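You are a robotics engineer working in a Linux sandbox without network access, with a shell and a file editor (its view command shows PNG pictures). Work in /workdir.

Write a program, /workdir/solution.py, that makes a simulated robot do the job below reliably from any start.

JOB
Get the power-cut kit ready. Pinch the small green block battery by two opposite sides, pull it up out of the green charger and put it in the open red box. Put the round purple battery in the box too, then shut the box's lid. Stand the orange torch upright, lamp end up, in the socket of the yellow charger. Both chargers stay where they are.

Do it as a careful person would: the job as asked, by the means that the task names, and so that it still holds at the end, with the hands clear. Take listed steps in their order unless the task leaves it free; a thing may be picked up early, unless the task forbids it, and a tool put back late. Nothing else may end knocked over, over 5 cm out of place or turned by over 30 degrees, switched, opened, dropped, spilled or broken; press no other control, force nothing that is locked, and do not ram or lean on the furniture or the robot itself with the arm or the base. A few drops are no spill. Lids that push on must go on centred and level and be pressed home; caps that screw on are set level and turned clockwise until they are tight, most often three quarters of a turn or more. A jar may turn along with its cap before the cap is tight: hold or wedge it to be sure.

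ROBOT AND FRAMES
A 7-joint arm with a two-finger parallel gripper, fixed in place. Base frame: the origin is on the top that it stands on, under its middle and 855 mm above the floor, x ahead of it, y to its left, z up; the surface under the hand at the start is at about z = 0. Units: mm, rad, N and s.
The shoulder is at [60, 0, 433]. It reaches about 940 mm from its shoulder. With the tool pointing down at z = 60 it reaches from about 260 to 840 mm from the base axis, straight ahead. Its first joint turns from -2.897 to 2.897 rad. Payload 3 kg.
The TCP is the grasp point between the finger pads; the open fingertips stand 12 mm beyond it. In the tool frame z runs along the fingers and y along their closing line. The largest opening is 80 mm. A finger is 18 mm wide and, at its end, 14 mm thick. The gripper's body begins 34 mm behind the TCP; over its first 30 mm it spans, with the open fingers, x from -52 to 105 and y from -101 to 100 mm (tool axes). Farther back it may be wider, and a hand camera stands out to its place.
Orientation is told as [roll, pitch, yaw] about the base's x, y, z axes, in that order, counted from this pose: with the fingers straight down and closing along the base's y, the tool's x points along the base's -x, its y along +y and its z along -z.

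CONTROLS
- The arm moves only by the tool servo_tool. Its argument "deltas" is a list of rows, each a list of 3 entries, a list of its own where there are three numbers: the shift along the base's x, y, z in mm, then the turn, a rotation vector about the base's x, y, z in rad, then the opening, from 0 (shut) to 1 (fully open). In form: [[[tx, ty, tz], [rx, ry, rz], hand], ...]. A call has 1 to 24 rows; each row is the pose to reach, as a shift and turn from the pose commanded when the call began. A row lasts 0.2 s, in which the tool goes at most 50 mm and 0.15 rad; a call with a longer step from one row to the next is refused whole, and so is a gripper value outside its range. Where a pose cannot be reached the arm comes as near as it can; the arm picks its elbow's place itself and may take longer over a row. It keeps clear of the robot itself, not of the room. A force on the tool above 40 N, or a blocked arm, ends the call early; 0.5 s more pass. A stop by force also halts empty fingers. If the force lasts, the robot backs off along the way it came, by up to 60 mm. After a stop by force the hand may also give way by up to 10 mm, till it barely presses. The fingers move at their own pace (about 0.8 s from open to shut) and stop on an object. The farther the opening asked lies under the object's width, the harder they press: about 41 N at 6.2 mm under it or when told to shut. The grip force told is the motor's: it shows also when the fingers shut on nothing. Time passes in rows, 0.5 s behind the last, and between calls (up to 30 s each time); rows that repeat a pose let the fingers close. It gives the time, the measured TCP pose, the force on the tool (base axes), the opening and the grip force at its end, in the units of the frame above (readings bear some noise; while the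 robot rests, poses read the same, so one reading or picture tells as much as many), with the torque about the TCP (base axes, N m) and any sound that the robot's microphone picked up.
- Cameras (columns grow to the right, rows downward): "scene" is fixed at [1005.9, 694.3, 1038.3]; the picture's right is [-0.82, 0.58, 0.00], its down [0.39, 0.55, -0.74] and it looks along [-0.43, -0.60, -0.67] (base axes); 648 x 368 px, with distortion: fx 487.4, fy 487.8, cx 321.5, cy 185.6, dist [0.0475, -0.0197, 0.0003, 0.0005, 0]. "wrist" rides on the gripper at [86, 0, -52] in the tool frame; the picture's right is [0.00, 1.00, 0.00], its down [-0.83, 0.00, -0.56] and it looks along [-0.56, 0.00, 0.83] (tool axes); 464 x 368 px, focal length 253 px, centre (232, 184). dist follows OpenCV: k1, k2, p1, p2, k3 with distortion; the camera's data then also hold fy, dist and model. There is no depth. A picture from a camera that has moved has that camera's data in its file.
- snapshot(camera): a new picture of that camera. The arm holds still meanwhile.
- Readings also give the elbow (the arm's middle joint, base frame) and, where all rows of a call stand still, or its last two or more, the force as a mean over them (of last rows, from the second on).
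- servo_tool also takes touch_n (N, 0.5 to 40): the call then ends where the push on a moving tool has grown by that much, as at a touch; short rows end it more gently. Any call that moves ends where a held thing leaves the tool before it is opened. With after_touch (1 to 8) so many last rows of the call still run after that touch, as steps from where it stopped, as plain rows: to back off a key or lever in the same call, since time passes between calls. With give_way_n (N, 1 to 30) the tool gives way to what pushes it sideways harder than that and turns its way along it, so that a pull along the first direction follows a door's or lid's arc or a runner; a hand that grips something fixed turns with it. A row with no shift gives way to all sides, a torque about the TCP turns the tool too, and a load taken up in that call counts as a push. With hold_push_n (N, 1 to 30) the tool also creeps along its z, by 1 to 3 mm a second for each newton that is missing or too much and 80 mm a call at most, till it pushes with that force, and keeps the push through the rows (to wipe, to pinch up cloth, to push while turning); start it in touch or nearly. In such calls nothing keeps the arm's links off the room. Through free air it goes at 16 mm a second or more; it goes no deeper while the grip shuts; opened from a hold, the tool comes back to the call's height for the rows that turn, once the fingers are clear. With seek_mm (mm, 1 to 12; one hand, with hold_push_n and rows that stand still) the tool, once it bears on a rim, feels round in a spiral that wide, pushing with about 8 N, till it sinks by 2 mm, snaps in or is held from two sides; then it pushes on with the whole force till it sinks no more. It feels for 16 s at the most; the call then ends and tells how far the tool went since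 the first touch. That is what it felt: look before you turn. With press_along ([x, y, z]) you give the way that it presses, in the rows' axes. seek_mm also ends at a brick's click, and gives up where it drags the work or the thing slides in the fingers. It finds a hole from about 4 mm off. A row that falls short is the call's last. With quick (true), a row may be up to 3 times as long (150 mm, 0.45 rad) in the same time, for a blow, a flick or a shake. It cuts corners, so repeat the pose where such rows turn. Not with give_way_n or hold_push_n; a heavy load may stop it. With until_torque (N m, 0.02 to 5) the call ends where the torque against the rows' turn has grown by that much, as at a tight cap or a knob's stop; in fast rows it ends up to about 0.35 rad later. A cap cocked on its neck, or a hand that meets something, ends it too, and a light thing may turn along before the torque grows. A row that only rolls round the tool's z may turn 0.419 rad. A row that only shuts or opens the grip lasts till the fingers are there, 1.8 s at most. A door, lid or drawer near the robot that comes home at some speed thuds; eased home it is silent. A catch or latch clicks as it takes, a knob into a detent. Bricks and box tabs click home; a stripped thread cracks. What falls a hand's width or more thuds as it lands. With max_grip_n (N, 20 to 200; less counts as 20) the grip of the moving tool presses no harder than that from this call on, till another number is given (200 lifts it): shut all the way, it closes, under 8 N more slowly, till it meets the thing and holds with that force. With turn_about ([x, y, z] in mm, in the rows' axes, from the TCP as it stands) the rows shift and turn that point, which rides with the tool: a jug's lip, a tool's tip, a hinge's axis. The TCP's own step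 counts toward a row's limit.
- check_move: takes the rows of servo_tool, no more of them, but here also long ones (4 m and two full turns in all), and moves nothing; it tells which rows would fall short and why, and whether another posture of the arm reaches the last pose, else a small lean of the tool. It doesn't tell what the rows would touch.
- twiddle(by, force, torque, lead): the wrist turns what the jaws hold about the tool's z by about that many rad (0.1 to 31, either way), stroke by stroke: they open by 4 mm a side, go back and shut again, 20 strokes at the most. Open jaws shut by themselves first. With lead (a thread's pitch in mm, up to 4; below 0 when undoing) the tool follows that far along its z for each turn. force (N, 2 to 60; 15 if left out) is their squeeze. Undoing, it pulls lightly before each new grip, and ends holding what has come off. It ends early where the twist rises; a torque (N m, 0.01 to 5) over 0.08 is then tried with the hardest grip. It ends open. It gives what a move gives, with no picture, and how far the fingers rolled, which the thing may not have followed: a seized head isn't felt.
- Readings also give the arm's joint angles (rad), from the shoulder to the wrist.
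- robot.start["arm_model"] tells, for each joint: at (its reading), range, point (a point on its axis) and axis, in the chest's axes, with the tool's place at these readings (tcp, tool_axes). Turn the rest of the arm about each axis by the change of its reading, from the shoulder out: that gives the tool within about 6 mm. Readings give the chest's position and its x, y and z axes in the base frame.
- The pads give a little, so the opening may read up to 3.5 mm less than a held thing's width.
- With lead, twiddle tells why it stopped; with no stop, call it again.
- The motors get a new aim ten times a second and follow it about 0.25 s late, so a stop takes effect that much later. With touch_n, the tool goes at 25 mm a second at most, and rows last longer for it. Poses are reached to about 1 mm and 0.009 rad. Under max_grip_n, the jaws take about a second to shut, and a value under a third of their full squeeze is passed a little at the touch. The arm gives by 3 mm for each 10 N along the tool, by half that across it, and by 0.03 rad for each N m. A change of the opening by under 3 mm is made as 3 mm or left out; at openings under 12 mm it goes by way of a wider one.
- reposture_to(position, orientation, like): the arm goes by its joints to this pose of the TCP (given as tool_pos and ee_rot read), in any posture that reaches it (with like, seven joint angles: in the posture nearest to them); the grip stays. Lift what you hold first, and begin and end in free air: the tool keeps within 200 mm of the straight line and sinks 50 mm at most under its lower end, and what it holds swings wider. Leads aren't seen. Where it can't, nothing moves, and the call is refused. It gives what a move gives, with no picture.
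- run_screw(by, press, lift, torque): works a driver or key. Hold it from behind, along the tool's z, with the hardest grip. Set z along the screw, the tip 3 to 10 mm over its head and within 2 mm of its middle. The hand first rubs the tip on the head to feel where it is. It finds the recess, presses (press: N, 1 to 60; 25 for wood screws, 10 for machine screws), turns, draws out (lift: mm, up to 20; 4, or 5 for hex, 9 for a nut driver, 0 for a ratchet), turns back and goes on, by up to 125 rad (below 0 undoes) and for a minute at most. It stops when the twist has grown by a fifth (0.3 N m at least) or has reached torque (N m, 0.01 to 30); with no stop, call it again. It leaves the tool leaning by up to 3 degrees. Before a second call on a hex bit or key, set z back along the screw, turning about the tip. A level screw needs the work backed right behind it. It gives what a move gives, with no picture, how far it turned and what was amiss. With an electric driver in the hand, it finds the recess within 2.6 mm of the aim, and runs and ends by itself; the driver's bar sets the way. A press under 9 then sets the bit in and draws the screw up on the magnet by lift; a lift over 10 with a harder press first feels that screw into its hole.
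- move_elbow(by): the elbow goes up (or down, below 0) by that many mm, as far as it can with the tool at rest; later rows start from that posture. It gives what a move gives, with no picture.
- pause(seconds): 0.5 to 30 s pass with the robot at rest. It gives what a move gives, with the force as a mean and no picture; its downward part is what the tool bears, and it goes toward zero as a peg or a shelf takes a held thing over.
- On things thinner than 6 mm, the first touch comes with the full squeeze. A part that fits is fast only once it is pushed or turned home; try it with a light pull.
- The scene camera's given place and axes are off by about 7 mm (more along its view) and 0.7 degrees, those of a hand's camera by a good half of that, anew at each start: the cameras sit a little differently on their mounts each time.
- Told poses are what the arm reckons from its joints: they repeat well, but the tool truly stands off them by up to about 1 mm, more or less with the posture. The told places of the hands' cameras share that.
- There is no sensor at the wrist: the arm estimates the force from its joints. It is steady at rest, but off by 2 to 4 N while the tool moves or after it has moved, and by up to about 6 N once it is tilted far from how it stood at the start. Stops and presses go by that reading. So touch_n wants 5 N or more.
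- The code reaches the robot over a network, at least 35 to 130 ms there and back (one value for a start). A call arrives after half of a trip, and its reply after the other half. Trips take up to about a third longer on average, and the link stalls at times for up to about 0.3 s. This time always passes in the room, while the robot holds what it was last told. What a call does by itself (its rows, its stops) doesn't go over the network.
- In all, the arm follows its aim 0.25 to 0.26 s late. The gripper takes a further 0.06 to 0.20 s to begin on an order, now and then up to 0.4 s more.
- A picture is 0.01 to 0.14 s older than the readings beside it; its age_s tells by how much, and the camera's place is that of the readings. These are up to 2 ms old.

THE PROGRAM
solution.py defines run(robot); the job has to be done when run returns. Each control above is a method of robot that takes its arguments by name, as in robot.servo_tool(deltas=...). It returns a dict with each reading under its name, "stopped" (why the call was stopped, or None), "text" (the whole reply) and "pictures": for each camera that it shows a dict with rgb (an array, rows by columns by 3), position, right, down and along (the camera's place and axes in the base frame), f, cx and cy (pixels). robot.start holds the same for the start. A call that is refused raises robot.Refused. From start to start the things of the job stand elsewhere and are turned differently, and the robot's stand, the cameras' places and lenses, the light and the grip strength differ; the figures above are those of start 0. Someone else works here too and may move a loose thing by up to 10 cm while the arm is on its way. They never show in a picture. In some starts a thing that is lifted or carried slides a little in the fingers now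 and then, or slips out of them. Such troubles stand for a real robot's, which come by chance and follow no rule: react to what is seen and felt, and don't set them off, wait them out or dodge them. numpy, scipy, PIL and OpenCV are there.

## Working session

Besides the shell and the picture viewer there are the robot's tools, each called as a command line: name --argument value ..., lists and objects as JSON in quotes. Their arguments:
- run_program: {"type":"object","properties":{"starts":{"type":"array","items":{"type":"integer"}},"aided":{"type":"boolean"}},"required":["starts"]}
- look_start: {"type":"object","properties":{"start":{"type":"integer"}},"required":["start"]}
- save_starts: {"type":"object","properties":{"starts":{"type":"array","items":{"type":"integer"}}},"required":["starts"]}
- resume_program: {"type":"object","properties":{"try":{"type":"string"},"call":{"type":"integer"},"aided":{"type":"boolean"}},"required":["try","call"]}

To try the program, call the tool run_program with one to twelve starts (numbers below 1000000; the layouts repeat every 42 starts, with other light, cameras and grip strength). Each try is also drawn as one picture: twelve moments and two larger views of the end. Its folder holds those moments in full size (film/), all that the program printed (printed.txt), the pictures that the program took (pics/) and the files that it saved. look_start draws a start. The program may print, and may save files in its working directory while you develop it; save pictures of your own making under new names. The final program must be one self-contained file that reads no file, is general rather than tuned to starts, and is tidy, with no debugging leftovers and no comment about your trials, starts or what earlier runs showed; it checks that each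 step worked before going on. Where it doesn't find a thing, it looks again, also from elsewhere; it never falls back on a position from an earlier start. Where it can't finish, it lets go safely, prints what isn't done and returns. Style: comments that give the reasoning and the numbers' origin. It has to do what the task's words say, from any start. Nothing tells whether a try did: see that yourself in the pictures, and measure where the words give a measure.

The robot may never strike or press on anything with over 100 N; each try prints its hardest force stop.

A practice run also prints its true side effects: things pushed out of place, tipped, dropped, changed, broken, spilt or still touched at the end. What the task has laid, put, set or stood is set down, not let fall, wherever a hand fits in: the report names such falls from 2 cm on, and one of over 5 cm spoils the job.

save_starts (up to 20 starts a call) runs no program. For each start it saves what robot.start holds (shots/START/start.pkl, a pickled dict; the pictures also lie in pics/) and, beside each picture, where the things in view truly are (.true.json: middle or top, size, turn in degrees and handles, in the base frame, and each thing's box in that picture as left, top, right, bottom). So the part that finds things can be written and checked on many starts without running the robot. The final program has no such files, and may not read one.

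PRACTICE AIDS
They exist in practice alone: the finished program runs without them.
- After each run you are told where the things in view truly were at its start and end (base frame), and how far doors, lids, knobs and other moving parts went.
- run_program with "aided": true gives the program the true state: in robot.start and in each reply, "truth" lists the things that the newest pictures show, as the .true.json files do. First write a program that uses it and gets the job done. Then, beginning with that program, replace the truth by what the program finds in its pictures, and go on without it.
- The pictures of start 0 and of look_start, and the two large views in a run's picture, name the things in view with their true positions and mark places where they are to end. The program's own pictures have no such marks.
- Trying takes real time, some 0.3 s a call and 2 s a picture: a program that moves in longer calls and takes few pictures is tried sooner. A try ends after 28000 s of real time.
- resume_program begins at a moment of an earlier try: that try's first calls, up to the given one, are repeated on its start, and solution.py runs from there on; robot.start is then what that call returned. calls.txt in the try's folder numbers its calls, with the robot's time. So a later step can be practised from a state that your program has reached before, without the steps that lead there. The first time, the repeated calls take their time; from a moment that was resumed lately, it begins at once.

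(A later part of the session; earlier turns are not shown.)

run_program --starts '[1013,1014,1015,1016,1017,1018,1019,1020,1021,1022]'

```text
start 1013: the program ran to its end; ended at 239 s after 136 calls; force stops 1, the hardest at 40 N; side effects: none; picture: runs/024_start1013/film.png
truly, at the start (base frame, mm): charged spare battery middle [600.0, -220.0, 38.0], turned -180.0 degrees; lunch box middle [524.0, 34.0, 22.0], turned -71.0 degrees; torch battery middle [747.0, 2.0, 16.0], turned -94.0 degrees; second lunch box lid middle [630.0, 71.0, 110.0], turned to 105.0 degrees (shut 0.0, open 105.0); orange torch middle [909.0, 3.0, 86.0], turned 168.0 degrees; torch charger cradle top [840.0, -220.0, 13.0], turned -180.0 degrees; spares cabinet bulbs drawer middle [570.0, -293.0, 375.0], slid to 0.0 (shut 0.0, open 120.0); spares cabinet plugs drawer middle [570.0, -293.0, 443.0], slid to 0.0 (shut 0.0, open 120.0); spares cabinet tape drawer middle [457.0, -293.0, 375.0], slid to 0.0 (shut 0.0, open 120.0); spares cabinet hooks drawer middle [457.0, -293.0, 443.0], slid to 0.0 (shut 0.0, open 120.0); battery charger middle [600.0, -203.0, 17.0], turned -180.0 degrees; spares cabinet knobs drawer middle [457.0, -293.0, 511.0], slid to -0.0 (shut 0.0, open 120.0); torch charger middle [840.0, -203.0, 17.0], turned -180.0 degrees; torch charger plug middle [760.0, -388.0, 125.0], turned -180.0 degrees; spares cabinet washers drawer middle [344.0, -293.0, 375.0], slid to 0.0 (shut 0.0, open 120.0); battery charger plug middle [520.0, -388.0, 125.0], turned -180.0 degrees
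truly, at the end (base frame, mm): lunch box middle [525.0, 35.0, 22.0], turned -71.0 degrees; second lunch box lid middle [523.0, 34.0, 67.0], turned to -0.0 degrees (shut 0.0, open 105.0); battery charger middle [600.0, -203.0, 17.0], turned -180.0 degrees; spares cabinet washers drawer middle [344.0, -293.0, 375.0], slid to 0.0 (shut 0.0, open 120.0); battery charger plug middle [520.0, -388.0, 125.0], turned -180.0 degrees; battery charger cord middle [548.0, -332.0, 22.0]
truly, parts that move: second lunch box lid turns from 0 (shut) to 105 (open) degrees: 105 at the start, -0 to 105 on the way, -0 at the end; spares cabinet bulbs drawer slides from 0 (shut) to 120 (open) mm: 0 at the start, 0 to 0 on the way, 0 at the end; spares cabinet plugs drawer slides from 0 (shut) to 120 (open) mm: 0 at the start, 0 to 0 on the way, 0 at the end; spares cabinet tape drawer slides from 0 (shut) to 120 (open) mm: 0 at the start, 0 to 0 on the way, 0 at the end; spares cabinet hooks drawer slides from 0 (shut) to 120 (open) mm: 0 at the start, 0 to 0 on the way, 0 at the end; spares cabinet knobs drawer slides from 0 (shut) to 120 (open) mm: -0 at the start, -0 to -0 on the way, -0 at the end; spares cabinet washers drawer slides from 0 (shut) to 120 (open) mm: 0 at the start, 0 to 0 on the way, 0 at the end; spares cabinet odd bits drawer slides from 0 (shut) to 120 (open) mm: 0 at the start, 0 to 0 on the way, 0 at the end
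the round battery in the box: the cell lies elsewhere than planned
Done.

start 1014: the program ran to its end; ended at 208 s after 132 calls; force stops 0; side effects: none; picture: runs/024_start1014/film.png
truly, at the start (base frame, mm): charged spare battery middle [600.0, -170.0, 38.0], turned -180.0 degrees; lunch box middle [451.0, 30.0, 22.0], turned 80.0 degrees; torch battery middle [681.0, -130.0, 16.0], turned -69.0 degrees; second lunch box lid middle [341.0, 49.0, 110.0], turned to 105.0 degrees (shut 0.0, open 105.0); orange torch middle [741.0, -44.0, 86.0], turned -82.0 degrees; torch charger cradle top [840.0, -170.0, 13.0], turned -180.0 degrees; spares cabinet bulbs drawer middle [570.0, -243.0, 375.0], slid to 0.0 (shut 0.0, open 120.0); spares cabinet plugs drawer middle [570.0, -243.0, 443.0], slid to 0.0 (shut 0.0, open 120.0); spares cabinet tape drawer middle [457.0, -243.0, 375.0], slid to 0.0 (shut 0.0, open 120.0); spares cabinet hooks drawer middle [457.0, -243.0, 443.0], slid to 0.0 (shut 0.0, open 120.0); spares cabinet knobs drawer middle [457.0, -243.0, 511.0], slid to -0.0 (shut 0.0, open 120.0); battery charger middle [600.0, -153.0, 17.0], turned -180.0 degrees; torch charger plug middle [760.0, -338.0, 125.0], turned -180.0 degrees; torch charger middle [840.0, -153.0, 17.0], turned -180.0 degrees; battery charger plug middle [520.0, -338.0, 125.0], turned -180.0 degrees; spares cabinet washers drawer middle [344.0, -243.0, 375.0], slid to 0.0 (shut 0.0, open 120.0)
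truly, at the end (base frame, mm): lunch box middle [451.0, 30.0, 22.0], turned 80.0 degrees; second lunch box lid middle [454.0, 30.0, 67.0], turned to -0.0 degrees (shut 0.0, open 105.0); orange torch middle [840.0, -169.0, 99.0], turned -172.0 degrees; spares cabinet tape drawer middle [457.0, -243.0, 375.0], slid to 0.0 (shut 0.0, open 120.0); spares cabinet bulbs drawer middle [570.0, -243.0, 375.0], slid to 0.0 (shut 0.0, open 120.0); spares cabinet hooks drawer middle [457.0, -243.0, 443.0], slid to 0.0 (shut 0.0, open 120.0); spares cabinet washers drawer middle [344.0, -243.0, 375.0], slid to 0.0 (shut 0.0, open 120.0); spares cabinet plugs drawer middle [570.0, -243.0, 443.0], slid to 0.0 (shut 0.0, open 120.0); spares cabinet found keys drawer middle [344.0, -243.0, 443.0], slid to 0.0 (shut 0.0, open 120.0); battery charger middle [600.0, -153.0, 17.0], turned 180.0 degrees; spares cabinet knobs drawer middle [457.0, -243.0, 511.0], slid to -0.0 (shut 0.0, open 120.0); spares cabinet valve caps drawer middle [344.0, -243.0, 511.0], slid to 0.0 (shut 0.0, open 120.0); spares cabinet odd bits drawer middle [231.0, -243.0, 375.0], slid to 0.0 (shut 0.0, open 120.0); battery charger plug middle [520.0, -338.0, 125.0], turned -180.0 degrees; spares cabinet to mend drawer middle [231.0, -243.0, 443.0], slid to 0.0 (shut 0.0, open 120.0); battery charger cord middle [548.0, -282.0, 22.0]
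truly, parts that move: second lunch box lid turns from 0 (shut) to 105 (open) degrees: 105 at the start, -0 to 105 on the way, -0 at the end; spares cabinet bulbs drawer slides from 0 (shut) to 120 (open) mm: 0 at the start, 0 to 0 on the way, 0 at the end; spares cabinet plugs drawer slides from 0 (shut) to 120 (open) mm: 0 at the start, 0 to 0 on the way, 0 at the end; spares cabinet tape drawer slides from 0 (shut) to 120 (open) mm: 0 at the start, 0 to 0 on the way, 0 at the end; spares cabinet hooks drawer slides from 0 (shut) to 120 (open) mm: 0 at the start, 0 to 0 on the way, 0 at the end; spares cabinet knobs drawer slides from 0 (shut) to 120 (open) mm: -0 at the start, -0 to -0 on the way, -0 at the end; spares cabinet washers drawer slides from 0 (shut) to 120 (open) mm: 0 at the start, 0 to 0 on the way, 0 at the end; spares cabinet found keys drawer slides from 0 (shut) to 120 (open) mm: 0 at the start, 0 to 0 on the way, 0 at the end
the round battery in the box: the cell lies elsewhere than planned
Done.

start 1015: the program ran to its end; ended at 206 s after 122 calls; force stops 1, the hardest at 40 N; side effects: none; picture: runs/024_start1015/film.png
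truly, at the start (base frame, mm): charged spare battery middle [550.0, -220.0, 38.0], turned -180.0 degrees; lunch box middle [432.0, -28.0, 22.0], turned -31.0 degrees; torch battery middle [593.0, -43.0, 16.0], turned -3.0 degrees; second lunch box lid middle [490.0, 68.0, 110.0], turned to 105.0 degrees (shut 0.0, open 105.0); orange torch middle [792.0, -45.0, 86.0], turned -1.0 degrees; torch charger cradle top [790.0, -220.0, 13.0], turned -180.0 degrees
truly, at the end (base frame, mm): lunch box middle [433.0, -28.0, 22.0], turned -31.0 degrees; second lunch box lid middle [432.0, -30.0, 67.0], turned to -0.0 degrees (shut 0.0, open 105.0); orange torch middle [790.0, -220.0, 99.0], turned 29.0 degrees; torch charger cradle top [790.0, -220.0, 13.0], turned -180.0 degrees; spares cabinet bulbs drawer middle [520.0, -293.0, 375.0], slid to 0.0 (shut 0.0, open 120.0); spares cabinet plugs drawer middle [520.0, -293.0, 443.0], slid to 0.0 (shut 0.0, open 120.0); spares cabinet hooks drawer middle [407.0, -293.0, 443.0], slid to 0.0 (shut 0.0, open 120.0); spares cabinet washers drawer middle [294.0, -293.0, 375.0], slid to 0.0 (shut 0.0, open 120.0); battery charger middle [550.0, -203.0, 17.0], turned 180.0 degrees; spares cabinet glides drawer middle [520.0, -293.0, 511.0], slid to 0.0 (shut 0.0, open 120.0); spares cabinet knobs drawer middle [407.0, -293.0, 511.0], slid to -0.0 (shut 0.0, open 120.0); spares cabinet found keys drawer middle [294.0, -293.0, 443.0], slid to 0.0 (shut 0.0, open 120.0); battery charger plug middle [470.0, -388.0, 125.0], turned -180.0 degrees; spares cabinet valve caps drawer middle [294.0, -293.0, 511.0], slid to 0.0 (shut 0.0, open 120.0); spares cabinet pen cells drawer middle [520.0, -293.0, 579.0], slid to 0.0 (shut 0.0,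 open 120.0); spares cabinet torch cells drawer middle [407.0, -293.0, 579.0], slid to 0.0 (shut 0.0, open 120.0)
truly, parts that move: second lunch box lid turns from 0 (shut) to 105 (open) degrees: 105 at the start, -0 to 105 on the way, -0 at the end; spares cabinet bulbs drawer slides from 0 (shut) to 120 (open) mm: 0 at the start, 0 to 0 on the way, 0 at the end; spares cabinet plugs drawer slides from 0 (shut) to 120 (open) mm: 0 at the start, 0 to 0 on the way, 0 at the end; spares cabinet tape drawer slides from 0 (shut) to 120 (open) mm: 0 at the start, 0 to 0 on the way, 0 at the end; spares cabinet hooks drawer slides from 0 (shut) to 120 (open) mm: 0 at the start, 0 to 0 on the way, 0 at the end; spares cabinet glides drawer slides from 0 (shut) to 120 (open) mm: 0 at the start, 0 to 0 on the way, 0 at the end; spares cabinet knobs drawer slides from 0 (shut) to 120 (open) mm: -0 at the start, -0 to -0 on the way, -0 at the end; spares cabinet washers drawer slides from 0 (shut) to 120 (open) mm: 0 at the start, 0 to 0 on the way, 0 at the end
Done.

start 1016: the program ran to its end; ended at 289 s after 160 calls; force stops 0; side effects: none; picture: runs/024_start1016/film.png
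truly, at the start (base frame, mm): charged spare battery middle [550.0, -220.0, 38.0], turned 180.0 degrees; lunch box middle [462.0, 39.0, 22.0], turned -70.0 degrees; torch battery middle [614.0, -36.0, 16.0], turned -44.0 degrees; second lunch box lid middle [567.0, 77.0, 110.0], turned to 105.0 degrees (shut 0.0, open 105.0); orange torch middle [809.0, 69.0, 86.0], turned 11.0 degrees; torch charger cradle top [790.0, -220.0, 13.0], turned 180.0 degrees; spares cabinet bulbs drawer middle [519.0, -293.0, 375.0], slid to 0.0 (shut 0.0, open 120.0); spares cabinet tape drawer middle [406.0, -293.0, 375.0], slid to 0.0 (shut 0.0, open 120.0); spares cabinet plugs drawer middle [519.0, -293.0, 443.0], slid to 0.0 (shut 0.0, open 120.0); spares cabinet hooks drawer middle [406.0, -293.0, 443.0], slid to 0.0 (shut 0.0, open 120.0); spares cabinet glides drawer middle [519.0, -293.0, 511.0], slid to 0.0 (shut 0.0, open 120.0); spares cabinet knobs drawer middle [406.0, -293.0, 511.0], slid to -0.0 (shut 0.0, open 120.0); battery charger middle [550.0, -203.0, 17.0], turned 180.0 degrees; spares cabinet pen cells drawer middle [519.0, -293.0, 579.0], slid to 0.0 (shut 0.0, open 120.0); spares cabinet torch cells drawer middle [406.0, -293.0, 579.0], slid to 0.0 (shut 0.0, open 120.0); spares cabinet valve caps drawer middle [293.0, -293.0, 511.0], slid to 0.0 (shut 0.0, open 120.0)
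truly, at the end (base frame, mm): lunch box middle [423.0, 24.0, 22.0], turned -70.0 degrees; second lunch box lid middle [421.0, 23.0, 67.0], turned to -0.0 degrees (shut 0.0, open 105.0); orange torch middle [790.0, -218.0, 99.0], turned -141.0 degrees; torch charger cradle top [790.0, -220.0, 13.0], turned 180.0 degrees; spares cabinet bulbs drawer middle [519.0, -293.0, 375.0], slid to 0.0 (shut 0.0, open 120.0); spares cabinet hooks drawer middle [406.0, -293.0, 443.0], slid to 0.0 (shut 0.0, open 120.0); spares cabinet plugs drawer middle [519.0, -293.0, 443.0], slid to 0.0 (shut 0.0, open 120.0); spares cabinet washers drawer middle [293.0, -293.0, 375.0], slid to 0.0 (shut 0.0, open 120.0); battery charger middle [550.0, -203.0, 17.0], turned 180.0 degrees; spares cabinet found keys drawer middle [293.0, -293.0, 443.0], slid to 0.0 (shut 0.0, open 120.0); spares cabinet knobs drawer middle [406.0, -293.0, 511.0], slid to -0.0 (shut 0.0, open 120.0); spares cabinet glides drawer middle [519.0, -293.0, 511.0], slid to 0.0 (shut 0.0, open 120.0); spares cabinet valve caps drawer middle [293.0, -293.0, 511.0], slid to 0.0 (shut 0.0, open 120.0); battery charger plug middle [470.0, -388.0, 125.0], turned 180.0 degrees; spares cabinet odd bits drawer middle [180.0, -293.0, 375.0], slid to 0.0 (shut 0.0, open 120.0); spares cabinet torch cells drawer middle [406.0, -293.0, 579.0], slid to 0.0 (shut 0.0, open 120.0)
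truly, parts that move: second lunch box lid turns from 0 (shut) to 105 (open) degrees: 105 at the start, -0 to 105 on the way, -0 at the end; spares cabinet bulbs drawer slides from 0 (shut) to 120 (open) mm: 0 at the start, 0 to 0 on the way, 0 at the end; spares cabinet tape drawer slides from 0 (shut) to 120 (open) mm: 0 at the start, 0 to 0 on the way, 0 at the end; spares cabinet plugs drawer slides from 0 (shut) to 120 (open) mm: 0 at the start, 0 to 0 on the way, 0 at the end; spares cabinet hooks drawer slides from 0 (shut) to 120 (open) mm: 0 at the start, 0 to 0 on the way, 0 at the end; spares cabinet glides drawer slides from 0 (shut) to 120 (open) mm: 0 at the start, 0 to 0 on the way, 0 at the end; spares cabinet knobs drawer slides from 0 (shut) to 120 (open) mm: -0 at the start, -0 to -0 on the way, -0 at the end; spares cabinet pen cells drawer slides from 0 (shut) to 120 (open) mm: 0 at the start, 0 to 0 on the way, 0 at the end
the round battery in the box: the arm finds no free way
the round battery in the box: the cell lies elsewhere than planned
the torch in its charger: the torch has slid in the fingers
Done.

start 1017: the program ran to its end; ended at 323 s after 225 calls; force stops 0; side effects: torch on the floor; picture: runs/024_start1017/film.png
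truly, at the start (base frame, mm): charged spare battery middle [550.0, -220.0, 38.0], turned -180.0 degrees; lunch box middle [434.0, 41.0, 22.0], turned 13.0 degrees; torch battery middle [634.0, -141.0, 16.0], turned 42.0 degrees; second lunch box lid middle [409.0, 150.0, 110.0], turned to 105.0 degrees (shut 0.0, open 105.0); orange torch middle [597.0, 1.0, 86.0], turned -82.0 degrees; torch charger cradle top [790.0, -220.0, 13.0], turned -180.0 degrees; spares cabinet bulbs drawer middle [520.0, -293.0, 375.0], slid to 0.0 (shut 0.0, open 120.0); spares cabinet plugs drawer middle [520.0, -293.0, 443.0], slid to 0.0 (shut 0.0, open 120.0); spares cabinet glides drawer middle [520.0, -293.0, 511.0], slid to 0.0 (shut 0.0, open 120.0); torch charger middle [790.0, -203.0, 17.0], turned -180.0 degrees; spares cabinet tape drawer middle [407.0, -293.0, 375.0], slid to 0.0 (shut 0.0, open 120.0); spares cabinet hooks drawer middle [407.0, -293.0, 443.0], slid to 0.0 (shut 0.0, open 120.0); battery charger middle [550.0, -203.0, 17.0], turned -180.0 degrees; torch charger plug middle [710.0, -388.0, 125.0], turned -180.0 degrees; spares cabinet knobs drawer middle [407.0, -293.0, 511.0], slid to -0.0 (shut 0.0, open 120.0); torch charger cord middle [737.0, -335.0, 22.0]
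truly, at the end (base frame, mm): lunch box middle [434.0, 41.0, 22.0], turned 13.0 degrees; second lunch box lid middle [435.0, 38.0, 67.0], turned to -0.0 degrees (shut 0.0, open 105.0); torch charger cradle top [790.0, -220.0, 13.0], turned -180.0 degrees; torch charger plug middle [710.0, -388.0, 125.0], turned -180.0 degrees; spares cabinet bulbs drawer middle [520.0, -293.0, 375.0], slid to 0.0 (shut 0.0, open 120.0); torch charger cord middle [737.0, -335.0, 22.0]; battery charger plug middle [470.0, -388.0, 125.0], turned -180.0 degrees; spares cabinet plugs drawer middle [520.0, -293.0, 443.0], slid to 0.0 (shut 0.0, open 120.0); torch charger middle [790.0, -203.0, 17.0], turned -180.0 degrees; battery charger middle [550.0, -203.0, 17.0], turned -180.0 degrees; battery charger cord middle [498.0, -332.0, 22.0]; spares cabinet tape drawer middle [407.0, -293.0, 375.0], slid to 0.0 (shut 0.0, open 120.0); spares cabinet washers drawer middle [294.0, -293.0, 375.0], slid to 0.0 (shut 0.0, open 120.0); spares cabinet found keys drawer middle [294.0, -293.0, 443.0], slid to 0.0 (shut 0.0, open 120.0)
truly, parts that move: second lunch box lid turns from 0 (shut) to 105 (open) degrees: 105 at the start, -0 to 105 on the way, -0 at the end; spares cabinet bulbs drawer slides from 0 (shut) to 120 (open) mm: 0 at the start, 0 to 0 on the way, 0 at the end; spares cabinet plugs drawer slides from 0 (shut) to 120 (open) mm: 0 at the start, 0 to 0 on the way, 0 at the end; spares cabinet glides drawer slides from 0 (shut) to 120 (open) mm: 0 at the start, 0 to 0 on the way, 0 at the end; spares cabinet tape drawer slides from 0 (shut) to 120 (open) mm: 0 at the start, 0 to 0 on the way, 0 at the end; spares cabinet hooks drawer slides from 0 (shut) to 120 (open) mm: 0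 at the start, 0 to 0 on the way, 0 at the end; spares cabinet knobs drawer slides from 0 (shut) to 120 (open) mm: -0 at the start, -0 to -0 on the way, -0 at the end; spares cabinet washers drawer slides from 0 (shut) to 120 (open) mm: 0 at the start, 0 to 0 on the way, 0 at the end
the torch in its charger: the torch has slipped out of the fingers
the torch in its charger: the torch is nowhere to be seen
the torch in its charger: the torch is nowhere to be seen
the torch in its charger: the torch is nowhere to be seen
the torch in its charger: the torch is nowhere to be seen
Not done: the torch in its charger, the hand clear

start 1018: the program ran to its end; ended at 203 s after 124 calls; force stops 1, the hardest at 40 N; side effects: none; picture: runs/024_start1018/film.png
truly, at the start (base frame, mm): charged spare battery middle [500.0, -220.0, 38.0], turned 180.0 degrees; lunch box middle [360.0, -12.0, 22.0], turned -19.0 degrees; torch battery middle [609.0, -36.0, 16.0], turned -71.0 degrees; second lunch box lid middle [397.0, 94.0, 110.0], turned to 105.0 degrees (shut 0.0, open 105.0); orange torch middle [665.0, -187.0, 86.0], turned 179.0 degrees; torch charger cradle top [740.0, -220.0, 13.0], turned 180.0 degrees; spares cabinet bulbs drawer middle [469.0, -293.0, 375.0], slid to 0.0 (shut 0.0, open 120.0); spares cabinet plugs drawer middle [469.0, -293.0, 443.0], slid to 0.0 (shut 0.0, open 120.0); spares cabinet glides drawer middle [469.0, -293.0, 511.0], slid to 0.0 (shut 0.0, open 120.0); spares cabinet tape drawer middle [356.0, -293.0, 375.0], slid to 0.0 (shut 0.0, open 120.0); torch charger plug middle [660.0, -388.0, 125.0], turned 180.0 degrees; spares cabinet hooks drawer middle [356.0, -293.0, 443.0], slid to 0.0 (shut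 0.0, open 120.0); torch charger middle [740.0, -203.0, 17.0], turned 180.0 degrees; battery charger plug middle [420.0, -388.0, 125.0], turned 180.0 degrees; torch charger cord middle [687.0, -335.0, 22.0]; battery charger middle [500.0, -203.0, 17.0], turned 180.0 degrees
truly, at the end (base frame, mm): lunch box middle [360.0, -12.0, 22.0], turned -19.0 degrees; second lunch box lid middle [359.0, -14.0, 67.0], turned to -0.0 degrees (shut 0.0, open 105.0); orange torch middle [740.0, -221.0, 99.0], turned 164.0 degrees; torch charger cradle top [740.0, -220.0, 13.0], turned 180.0 degrees; spares cabinet tape drawer middle [356.0, -293.0, 375.0], slid to 0.0 (shut 0.0, open 120.0); spares cabinet bulbs drawer middle [469.0, -293.0, 375.0], slid to 0.0 (shut 0.0, open 120.0); spares cabinet hooks drawer middle [356.0, -293.0, 443.0], slid to 0.0 (shut 0.0, open 120.0); spares cabinet plugs drawer middle [469.0, -293.0, 443.0], slid to 0.0 (shut 0.0, open 120.0); battery charger middle [500.0, -203.0, 17.0], turned 180.0 degrees; spares cabinet glides drawer middle [469.0, -293.0, 511.0], slid to 0.0 (shut 0.0, open 120.0); battery charger plug middle [420.0, -388.0, 125.0], turned 180.0 degrees; battery charger cord middle [448.0, -332.0, 22.0]
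truly, parts that move: second lunch box lid turns from 0 (shut) to 105 (open) degrees: 105 at the start, -0 to 105 on the way, -0 at the end; spares cabinet bulbs drawer slides from 0 (shut) to 120 (open) mm: 0 at the start, 0 to 0 on the way, 0 at the end; spares cabinet plugs drawer slides from 0 (shut) to 120 (open) mm: 0 at the start, 0 to 0 on the way, 0 at the end; spares cabinet glides drawer slides from 0 (shut) to 120 (open) mm: 0 at the start, 0 to 0 on the way, 0 at the end; spares cabinet tape drawer slides from 0 (shut) to 120 (open) mm: 0 at the start, 0 to 0 on the way, 0 at the end; spares cabinet hooks drawer slides from 0 (shut) to 120 (open) mm: 0 at the start, 0 to 0 on the way, 0 at the end; spares cabinet washers drawer slides from 0 (shut) to 120 (open) mm: 0 at the start, 0 to 0 on the way, 0 at the end; water softener salt lid turns from 0 (shut) to 88 (open) degrees: -0 at the start, -0 to -0 on the way, -0 at the end
Done.

start 1019: the program ran to its end; ended at 196 s after 119 calls; force stops 1, the hardest at 40 N; side effects: none; picture: runs/024_start1019/film.png
truly, at the start (base frame, mm): charged spare battery middle [550.0, -220.0, 38.0], turned -180.0 degrees; lunch box middle [470.0, 52.0, 22.0], turned -59.0 degrees; torch battery middle [682.0, -101.0, 16.0], turned 53.0 degrees; second lunch box lid middle [566.0, 109.0, 110.0], turned to 105.0 degrees (shut 0.0, open 105.0); orange torch middle [840.0, 12.0, 86.0], turned 40.0 degrees; torch charger cradle top [790.0, -220.0, 13.0], turned -180.0 degrees; spares cabinet bulbs drawer middle [520.0, -293.0, 375.0], slid to 0.0 (shut 0.0, open 120.0); spares cabinet plugs drawer middle [520.0, -293.0, 443.0], slid to 0.0 (shut 0.0, open 120.0); torch charger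 middle [790.0, -203.0, 17.0], turned -180.0 degrees; spares cabinet tape drawer middle [407.0, -293.0, 375.0], slid to 0.0 (shut 0.0, open 120.0); battery charger middle [550.0, -203.0, 17.0], turned -180.0 degrees; spares cabinet hooks drawer middle [407.0, -293.0, 443.0], slid to 0.0 (shut 0.0, open 120.0); torch charger plug middle [710.0, -388.0, 125.0], turned -180.0 degrees; torch charger cord middle [737.0, -335.0, 22.0]
truly, at the end (base frame, mm): lunch box middle [473.0, 52.0, 22.0], turned -59.0 degrees; second lunch box lid middle [470.0, 51.0, 67.0], turned to -0.0 degrees (shut 0.0, open 105.0); orange torch middle [791.0, -220.0, 99.0], turned 10.0 degrees; torch charger cradle top [790.0, -220.0, 13.0], turned -180.0 degrees; spares cabinet bulbs drawer middle [520.0, -293.0, 375.0], slid to 0.0 (shut 0.0, open 120.0); spares cabinet tape drawer middle [407.0, -293.0, 375.0], slid to 0.0 (shut 0.0, open 120.0); spares cabinet plugs drawer middle [520.0, -293.0, 443.0], slid to 0.0 (shut 0.0, open 120.0); battery charger middle [549.0, -202.0, 17.0], turned 180.0 degrees; spares cabinet hooks drawer middle [407.0, -293.0, 443.0], slid to 0.0 (shut 0.0, open 120.0); spares cabinet washers drawer middle [294.0, -293.0, 375.0], slid to 0.0 (shut 0.0, open 120.0); spares cabinet found keys drawer middle [294.0, -293.0, 443.0], slid to 0.0 (shut 0.0, open 120.0); battery charger plug middle [470.0, -388.0, 125.0], turned -180.0 degrees; spares cabinet valve caps drawer middle [294.0, -293.0, 511.0], slid to 0.0 (shut 0.0, open 120.0); battery charger cord middle [498.0, -332.0, 22.0]; spares cabinet odd bits drawer middle [181.0, -293.0, 375.0], slid to 0.0 (shut 0.0, open 120.0)
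truly, parts that move: second lunch box lid turns from 0 (shut) to 105 (open) degrees: 105 at the start, -0 to 105 on the way, -0 at the end; spares cabinet bulbs drawer slides from 0 (shut) to 120 (open) mm: 0 at the start, 0 to 0 on the way, 0 at the end; spares cabinet plugs drawer slides from 0 (shut) to 120 (open) mm: 0 at the start, 0 to 0 on the way, 0 at the end; spares cabinet tape drawer slides from 0 (shut) to 120 (open) mm: 0 at the start, 0 to 0 on the way, 0 at the end; spares cabinet hooks drawer slides from 0 (shut) to 120 (open) mm: 0 at the start, 0 to 0 on the way, 0 at the end; spares cabinet valve caps drawer slides from 0 (shut) to 120 (open) mm: 0 at the start, 0 to 0 on the way, 0 at the end; spares cabinet washers drawer slides from 0 (shut) to 120 (open) mm: 0 at the start, 0 to 0 on the way, 0 at the end; spares cabinet found keys drawer slides from 0 (shut) to 120 (open) mm: 0 at the start, 0 to 0 on the way, 0 at the end
Done.

start 1020: the program ran to its end; ended at 234 s after 128 calls; force stops 1, the hardest at 40 N; side effects: none; picture: runs/024_start1020/film.png
truly, at the start (base frame, mm): charged spare battery middle [600.0, -170.0, 38.0], turned 180.0 degrees; lunch box middle [519.0, 125.0, 22.0], turned -161.0 degrees; torch battery middle [742.0, -127.0, 16.0], turned -9.0 degrees; second lunch box lid middle [556.0, 19.0, 110.0], turned to 105.0 degrees (shut 0.0, open 105.0); orange torch middle [880.0, 25.0, 86.0], turned 95.0 degrees; torch charger cradle top [840.0, -170.0, 13.0], turned 180.0 degrees; spares cabinet washers drawer middle [343.0, -243.0, 375.0], slid to 0.0 (shut 0.0, open 120.0); spares cabinet tape drawer middle [456.0, -243.0, 375.0], slid to 0.0 (shut 0.0, open 120.0); spares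 cabinet found keys drawer middle [343.0, -243.0, 443.0], slid to 0.0 (shut 0.0, open 120.0); spares cabinet hooks drawer middle [456.0, -243.0, 443.0], slid to 0.0 (shut 0.0, open 120.0)
truly, at the end (base frame, mm): lunch box middle [520.0, 123.0, 22.0], turned -161.0 degrees; second lunch box lid middle [519.0, 126.0, 67.0], turned to -0.0 degrees (shut 0.0, open 105.0); orange torch middle [840.0, -171.0, 99.0], turned 64.0 degrees; torch charger cradle top [840.0, -170.0, 13.0], turned 180.0 degrees; spares cabinet bulbs drawer middle [569.0, -243.0, 375.0], slid to 0.0 (shut 0.0, open 120.0); spares cabinet tape drawer middle [456.0, -243.0, 375.0], slid to 0.0 (shut 0.0, open 120.0); battery charger middle [600.0, -153.0, 17.0], turned 180.0 degrees; spares cabinet hooks drawer middle [456.0, -243.0, 443.0], slid to 0.0 (shut 0.0, open 120.0); spares cabinet washers drawer middle [343.0, -243.0, 375.0], slid to 0.0 (shut 0.0, open 120.0); spares cabinet found keys drawer middle [343.0, -243.0, 443.0], slid to 0.0 (shut 0.0, open 120.0); battery charger plug middle [520.0, -338.0, 125.0], turned 180.0 degrees
truly, parts that move: second lunch box lid turns from 0 (shut) to 105 (open) degrees: 105 at the start, -0 to 105 on the way, -0 at the end; spares cabinet washers drawer slides from 0 (shut) to 120 (open) mm: 0 at the start, 0 to 0 on the way, 0 at the end; spares cabinet tape drawer slides from 0 (shut) to 120 (open) mm: 0 at the start, 0 to 0 on the way, 0 at the end; spares cabinet found keys drawer slides from 0 (shut) to 120 (open) mm: 0 at the start, 0 to 0 on the way, 0 at the end; spares cabinet hooks drawer slides from 0 (shut) to 120 (open) mm: 0 at the start, 0 to 0 on the way, 0 at the end; spares cabinet bulbs drawer slides from 0 (shut)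 to 120 (open) mm: 0 at the start, 0 to 0 on the way, 0 at the end; spares cabinet plugs drawer slides from 0 (shut) to 120 (open) mm: 0 at the start, 0 to 0 on the way, 0 at the end
the round battery in the box: the cell lies elsewhere than planned
Done.

start 1021: the program ran to its end; ended at 207 s after 127 calls; force stops 1, the hardest at 40 N; side effects: none; picture: runs/024_start1021/film.png
truly, at the start (base frame, mm): charged spare battery middle [600.0, -220.0, 38.0], turned 180.0 degrees; lunch box middle [473.0, -48.0, 22.0], turned -23.0 degrees; torch battery middle [719.0, -183.0, 16.0], turned -128.0 degrees; second lunch box lid middle [517.0, 55.0, 110.0], turned to 105.0 degrees (shut 0.0, open 105.0); orange torch middle [927.0, 74.0, 86.0], turned 4.0 degrees; torch charger cradle top [840.0, -220.0, 13.0], turned 180.0 degrees; spares cabinet hooks drawer middle [456.0, -293.0, 443.0], slid to 0.0 (shut 0.0, open 120.0); spares cabinet tape drawer middle [456.0, -293.0, 375.0], slid to 0.0 (shut 0.0, open 120.0); spares cabinet plugs drawer middle [569.0, -293.0, 443.0], slid to 0.0 (shut 0.0, open 120.0); spares cabinet bulbs drawer middle [569.0, -293.0, 375.0], slid to 0.0 (shut 0.0, open 120.0); spares cabinet washers drawer middle [343.0, -293.0, 375.0], slid to 0.0 (shut 0.0, open 120.0); spares cabinet odd bits drawer middle [230.0, -293.0, 375.0], slid to 0.0 (shut 0.0, open 120.0)
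truly, at the end (base frame, mm): lunch box middle [475.0, -48.0, 22.0], turned -23.0 degrees; second lunch box lid middle [474.0, -51.0, 67.0], turned to -0.0 degrees (shut 0.0, open 105.0); orange torch middle [840.0, -220.0, 99.0], turned -26.0 degrees; torch charger cradle top [840.0, -220.0, 13.0], turned 180.0 degrees; spares cabinet tape drawer middle [456.0, -293.0, 375.0], slid to 0.0 (shut 0.0, open 120.0); spares cabinet washers drawer middle [343.0, -293.0, 375.0], slid to 0.0 (shut 0.0, open 120.0); battery charger middle [600.0, -203.0, 17.0], turned -180.0 degrees; spares cabinet found keys drawer middle [343.0, -293.0, 443.0], slid to 0.0 (shut 0.0, open 120.0); battery charger plug middle [520.0, -388.0, 125.0], turned 180.0 degrees; spares cabinet odd bits drawer middle [230.0, -293.0, 375.0], slid to 0.0 (shut 0.0, open 120.0); battery charger cord middle [548.0, -332.0, 22.0]; torch charger plug middle [760.0, -388.0, 125.0], turned 180.0 degrees
truly, parts that move: second lunch box lid turns from 0 (shut) to 105 (open) degrees: 105 at the start, -0 to 105 on the way, -0 at the end; spares cabinet hooks drawer slides from 0 (shut) to 120 (open) mm: 0 at the start, 0 to 0 on the way, 0 at the end; spares cabinet tape drawer slides from 0 (shut) to 120 (open) mm: 0 at the start, 0 to 0 on the way, 0 at the end; spares cabinet plugs drawer slides from 0 (shut) to 120 (open) mm: 0 at the start, 0 to 0 on the way, 0 at the end; spares cabinet bulbs drawer slides from 0 (shut) to 120 (open) mm: 0 at the start, 0 to 0 on the way, 0 at the end; spares cabinet washers drawer slides from 0 (shut) to 120 (open) mm: 0 at the start, 0 to 0 on the way, 0 at the end; spares cabinet odd bits drawer slides from 0 (shut) to 120 (open) mm: 0 at the start, 0 to 0 on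 the way, 0 at the end; spares cabinet found keys drawer slides from 0 (shut) to 120 (open) mm: 0 at the start, 0 to 0 on the way, 0 at the end
Done.

start 1022: the program ran to its end; ended at 230 s after 127 calls; force stops 1, the hardest at 40 N; side effects: none; picture: runs/024_start1022/film.png
truly, at the start (base frame, mm): charged spare battery middle [550.0, -220.0, 38.0], turned -180.0 degrees; lunch box middle [471.0, 56.0, 22.0], turned -72.0 degrees; torch battery middle [739.0, -37.0, 16.0], turned -42.0 degrees; second lunch box lid middle [577.0, 91.0, 110.0], turned to 105.0 degrees (shut 0.0, open 105.0); orange torch middle [652.0, 56.0, 86.0], turned -46.0 degrees; torch charger cradle top [790.0, -220.0, 13.0], turned -180.0 degrees; spares cabinet bulbs drawer middle [520.0, -293.0, 375.0], slid to 0.0 (shut 0.0, open 120.0); spares cabinet plugs drawer middle [520.0, -293.0, 443.0], slid to 0.0 (shut 0.0, open 120.0); spares cabinet glides drawer middle [520.0, -293.0, 511.0], slid to 0.0 (shut 0.0, open 120.0); torch charger middle [790.0, -203.0, 17.0], turned -180.0 degrees; spares cabinet tape drawer middle [407.0, -293.0, 375.0], slid to 0.0 (shut 0.0, open 120.0); battery charger middle [550.0, -203.0, 17.0], turned -180.0 degrees; spares cabinet hooks drawer middle [407.0, -293.0, 443.0], slid to 0.0 (shut 0.0, open 120.0); torch charger plug middle [710.0, -388.0, 125.0], turned -180.0 degrees; spares cabinet knobs drawer middle [407.0, -293.0, 511.0], slid to -0.0 (shut 0.0, open 120.0); torch charger cord middle [737.0, -335.0, 22.0]
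truly, at the end (base frame, mm): lunch box middle [472.0, 55.0, 22.0], turned -72.0 degrees; second lunch box lid middle [469.0, 54.0, 67.0], turned to -0.0 degrees (shut 0.0, open 105.0); orange torch middle [791.0, -220.0, 99.0], turned -136.0 degrees; torch charger cradle top [790.0, -220.0, 13.0], turned -180.0 degrees; spares cabinet bulbs drawer middle [520.0, -293.0, 375.0], slid to 0.0 (shut 0.0, open 120.0); spares cabinet tape drawer middle [407.0, -293.0, 375.0], slid to 0.0 (shut 0.0, open 120.0); battery charger middle [550.0, -203.0, 17.0], turned -180.0 degrees; spares cabinet plugs drawer middle [520.0, -293.0, 443.0], slid to 0.0 (shut 0.0, open 120.0); spares cabinet hooks drawer middle [407.0, -293.0, 443.0], slid to 0.0 (shut 0.0, open 120.0); spares cabinet washers drawer middle [294.0, -293.0, 375.0], slid to 0.0 (shut 0.0, open 120.0); spares cabinet knobs drawer middle [407.0, -293.0, 511.0], slid to -0.0 (shut 0.0, open 120.0); spares cabinet found keys drawer middle [294.0, -293.0, 443.0], slid to 0.0 (shut 0.0, open 120.0)
truly, parts that move: second lunch box lid turns from 0 (shut) to 105 (open) degrees: 105 at the start, -0 to 105 on the way, -0 at the end; spares cabinet bulbs drawer slides from 0 (shut) to 120 (open) mm: 0 at the start, 0 to 0 on the way, 0 at the end; spares cabinet plugs drawer slides from 0 (shut) to 120 (open) mm: 0 at the start, 0 to 0 on the way, 0 at the end; spares cabinet glides drawer slides from 0 (shut) to 120 (open) mm: 0 at the start, 0 to 0 on the way, 0 at the end; spares cabinet tape drawer slides from 0 (shut) to 120 (open) mm: 0 at the start, 0 to 0 on the way, 0 at the end; spares cabinet hooks drawer slides from 0 (shut) to 120 (open) mm: 0 at the start, 0 to 0 on the way, 0 at the end; spares cabinet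 knobs drawer slides from 0 (shut) to 120 (open) mm: -0 at the start, -0 to -0 on the way, -0 at the end; spares cabinet washers drawer slides from 0 (shut) to 120 (open) mm: 0 at the start, 0 to 0 on the way, 0 at the end
Done.
```

```bash
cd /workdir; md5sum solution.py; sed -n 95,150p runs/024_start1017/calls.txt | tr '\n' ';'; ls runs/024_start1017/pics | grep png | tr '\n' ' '
```

```text
25772eb8821c48213c8e2d1c865a9760  solution.py
95 163.3 s snapshot;96 166.5 s servo_tool;97 169.1 s servo_tool;98 170.2 s servo_tool;99 170.3 s snapshot;100 170.4 s snapshot;101 171.8 s servo_tool;102 175.5 s servo_tool;103 177.4 s servo_tool;104 179.2 s servo_tool;105 179.3 s snapshot;106 179.4 s snapshot;107 183.6 s servo_tool;108 183.6 s snapshot;109 183.7 s snapshot;110 186.7 s servo_tool;111 186.8 s snapshot;112 186.9 s snapshot;113 190.6 s servo_tool;114 190.7 s snapshot;115 190.8 s snapshot;116 195.1 s servo_tool;117 195.2 s snapshot;118 195.3 s snapshot;119 198.1 s servo_tool;120 198.2 s snapshot;121 198.3 s snapshot;122 200.8 s servo_tool;123 200.8 s snapshot;124 200.9 s snapshot;125 204.0 s servo_tool;126 204.1 s snapshot;127 204.2 s snapshot;128 207.7 s servo_tool;129 207.7 s snapshot;130 207.8 s snapshot;131 210.8 s servo_tool;132 210.8 s snapshot;133 210.9 s snapshot;134 213.6 s servo_tool;135 216.6 s servo_tool;136 218.4 s servo_tool;137 218.4 s snapshot;138 218.5 s snapshot;139 221.3 s servo_tool;140 221.4 s snapshot;141 221.5 s snapshot;142 225.2 s servo_tool;143 225.3 s snapshot;144 225.4 s snapshot;145 228.2 s servo_tool;146 228.2 s snapshot;147 228.4 s snapshot;148 231.5 s servo_tool;149 231.7 s snapshot;150 231.8 s snapshot;000_scene.png 000_wrist.png 002_scene.png 003_wrist.png 008_scene.png 009_wrist.png 014_scene.png 015_wrist.png 018_scene.png 019_wrist.png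 021_scene.png 022_wrist.png 024_scene.png 025_wrist.png 028_scene.png 029_wrist.png 031_scene.png 032_wrist.png 038_scene.png 039_wrist.png 045_scene.png 046_wrist.png 050_scene.png 051_wrist.png 059_scene.png 060_wrist.png 067_scene.png 068_wrist.png 074_scene.png 075_wrist.png 080_scene.png 081_wrist.png 088_scene.png 089_wrist.png 091_scene.png 092_wrist.png 095_scene.png 096_wrist.png 102_scene.png 103_wrist.png 110_scene.png 111_wrist.png 115_scene.png 116_wrist.png 121_scene.png 122_wrist.png 124_scene.png 125_wrist.png 127_scene.png 128_wrist.png 130_scene.png 131_wrist.png 133_scene.png 134_wrist.png 136_scene.png 137_wrist.png 139_scene.png 140_wrist.png 142_scene.png 143_wrist.png 145_scene.png 146_wrist.png 148_scene.png 149_wrist.png 153_scene.png 154_wrist.png 156_scene.png 157_wrist.png 159_scene.png 160_wrist.png 162_scene.png 163_wrist.png 165_scene.png 166_wrist.png 168_scene.png 169_wrist.png 171_scene.png 172_wrist.png 174_scene.png 175_wrist.png 177_scene.png 178_wrist.png 182_scene.png 183_wrist.png 185_scene.png 186_wrist.png 188_scene.png 189_wrist.png 191_scene.png 192_wrist.png 194_scene.png 195_wrist.png 197_scene.png 198_wrist.png 200_scene.png 201_wrist.png 203_scene.png 204_wrist.png 206_scene.png 207_wrist.png 211_scene.png 212_wrist.png 214_scene.png 215_wrist.png 217_scene.png 218_wrist.png 220_scene.png 221_wrist.png 223_scene.png 224_wrist.png 226_scene.png 227_wrist.png 229_scene.png 230_wrist.png 232_scene.png 233_wrist.png 235_scene.png 236_wrist.png 240_scene.png 241_wrist.png 
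```

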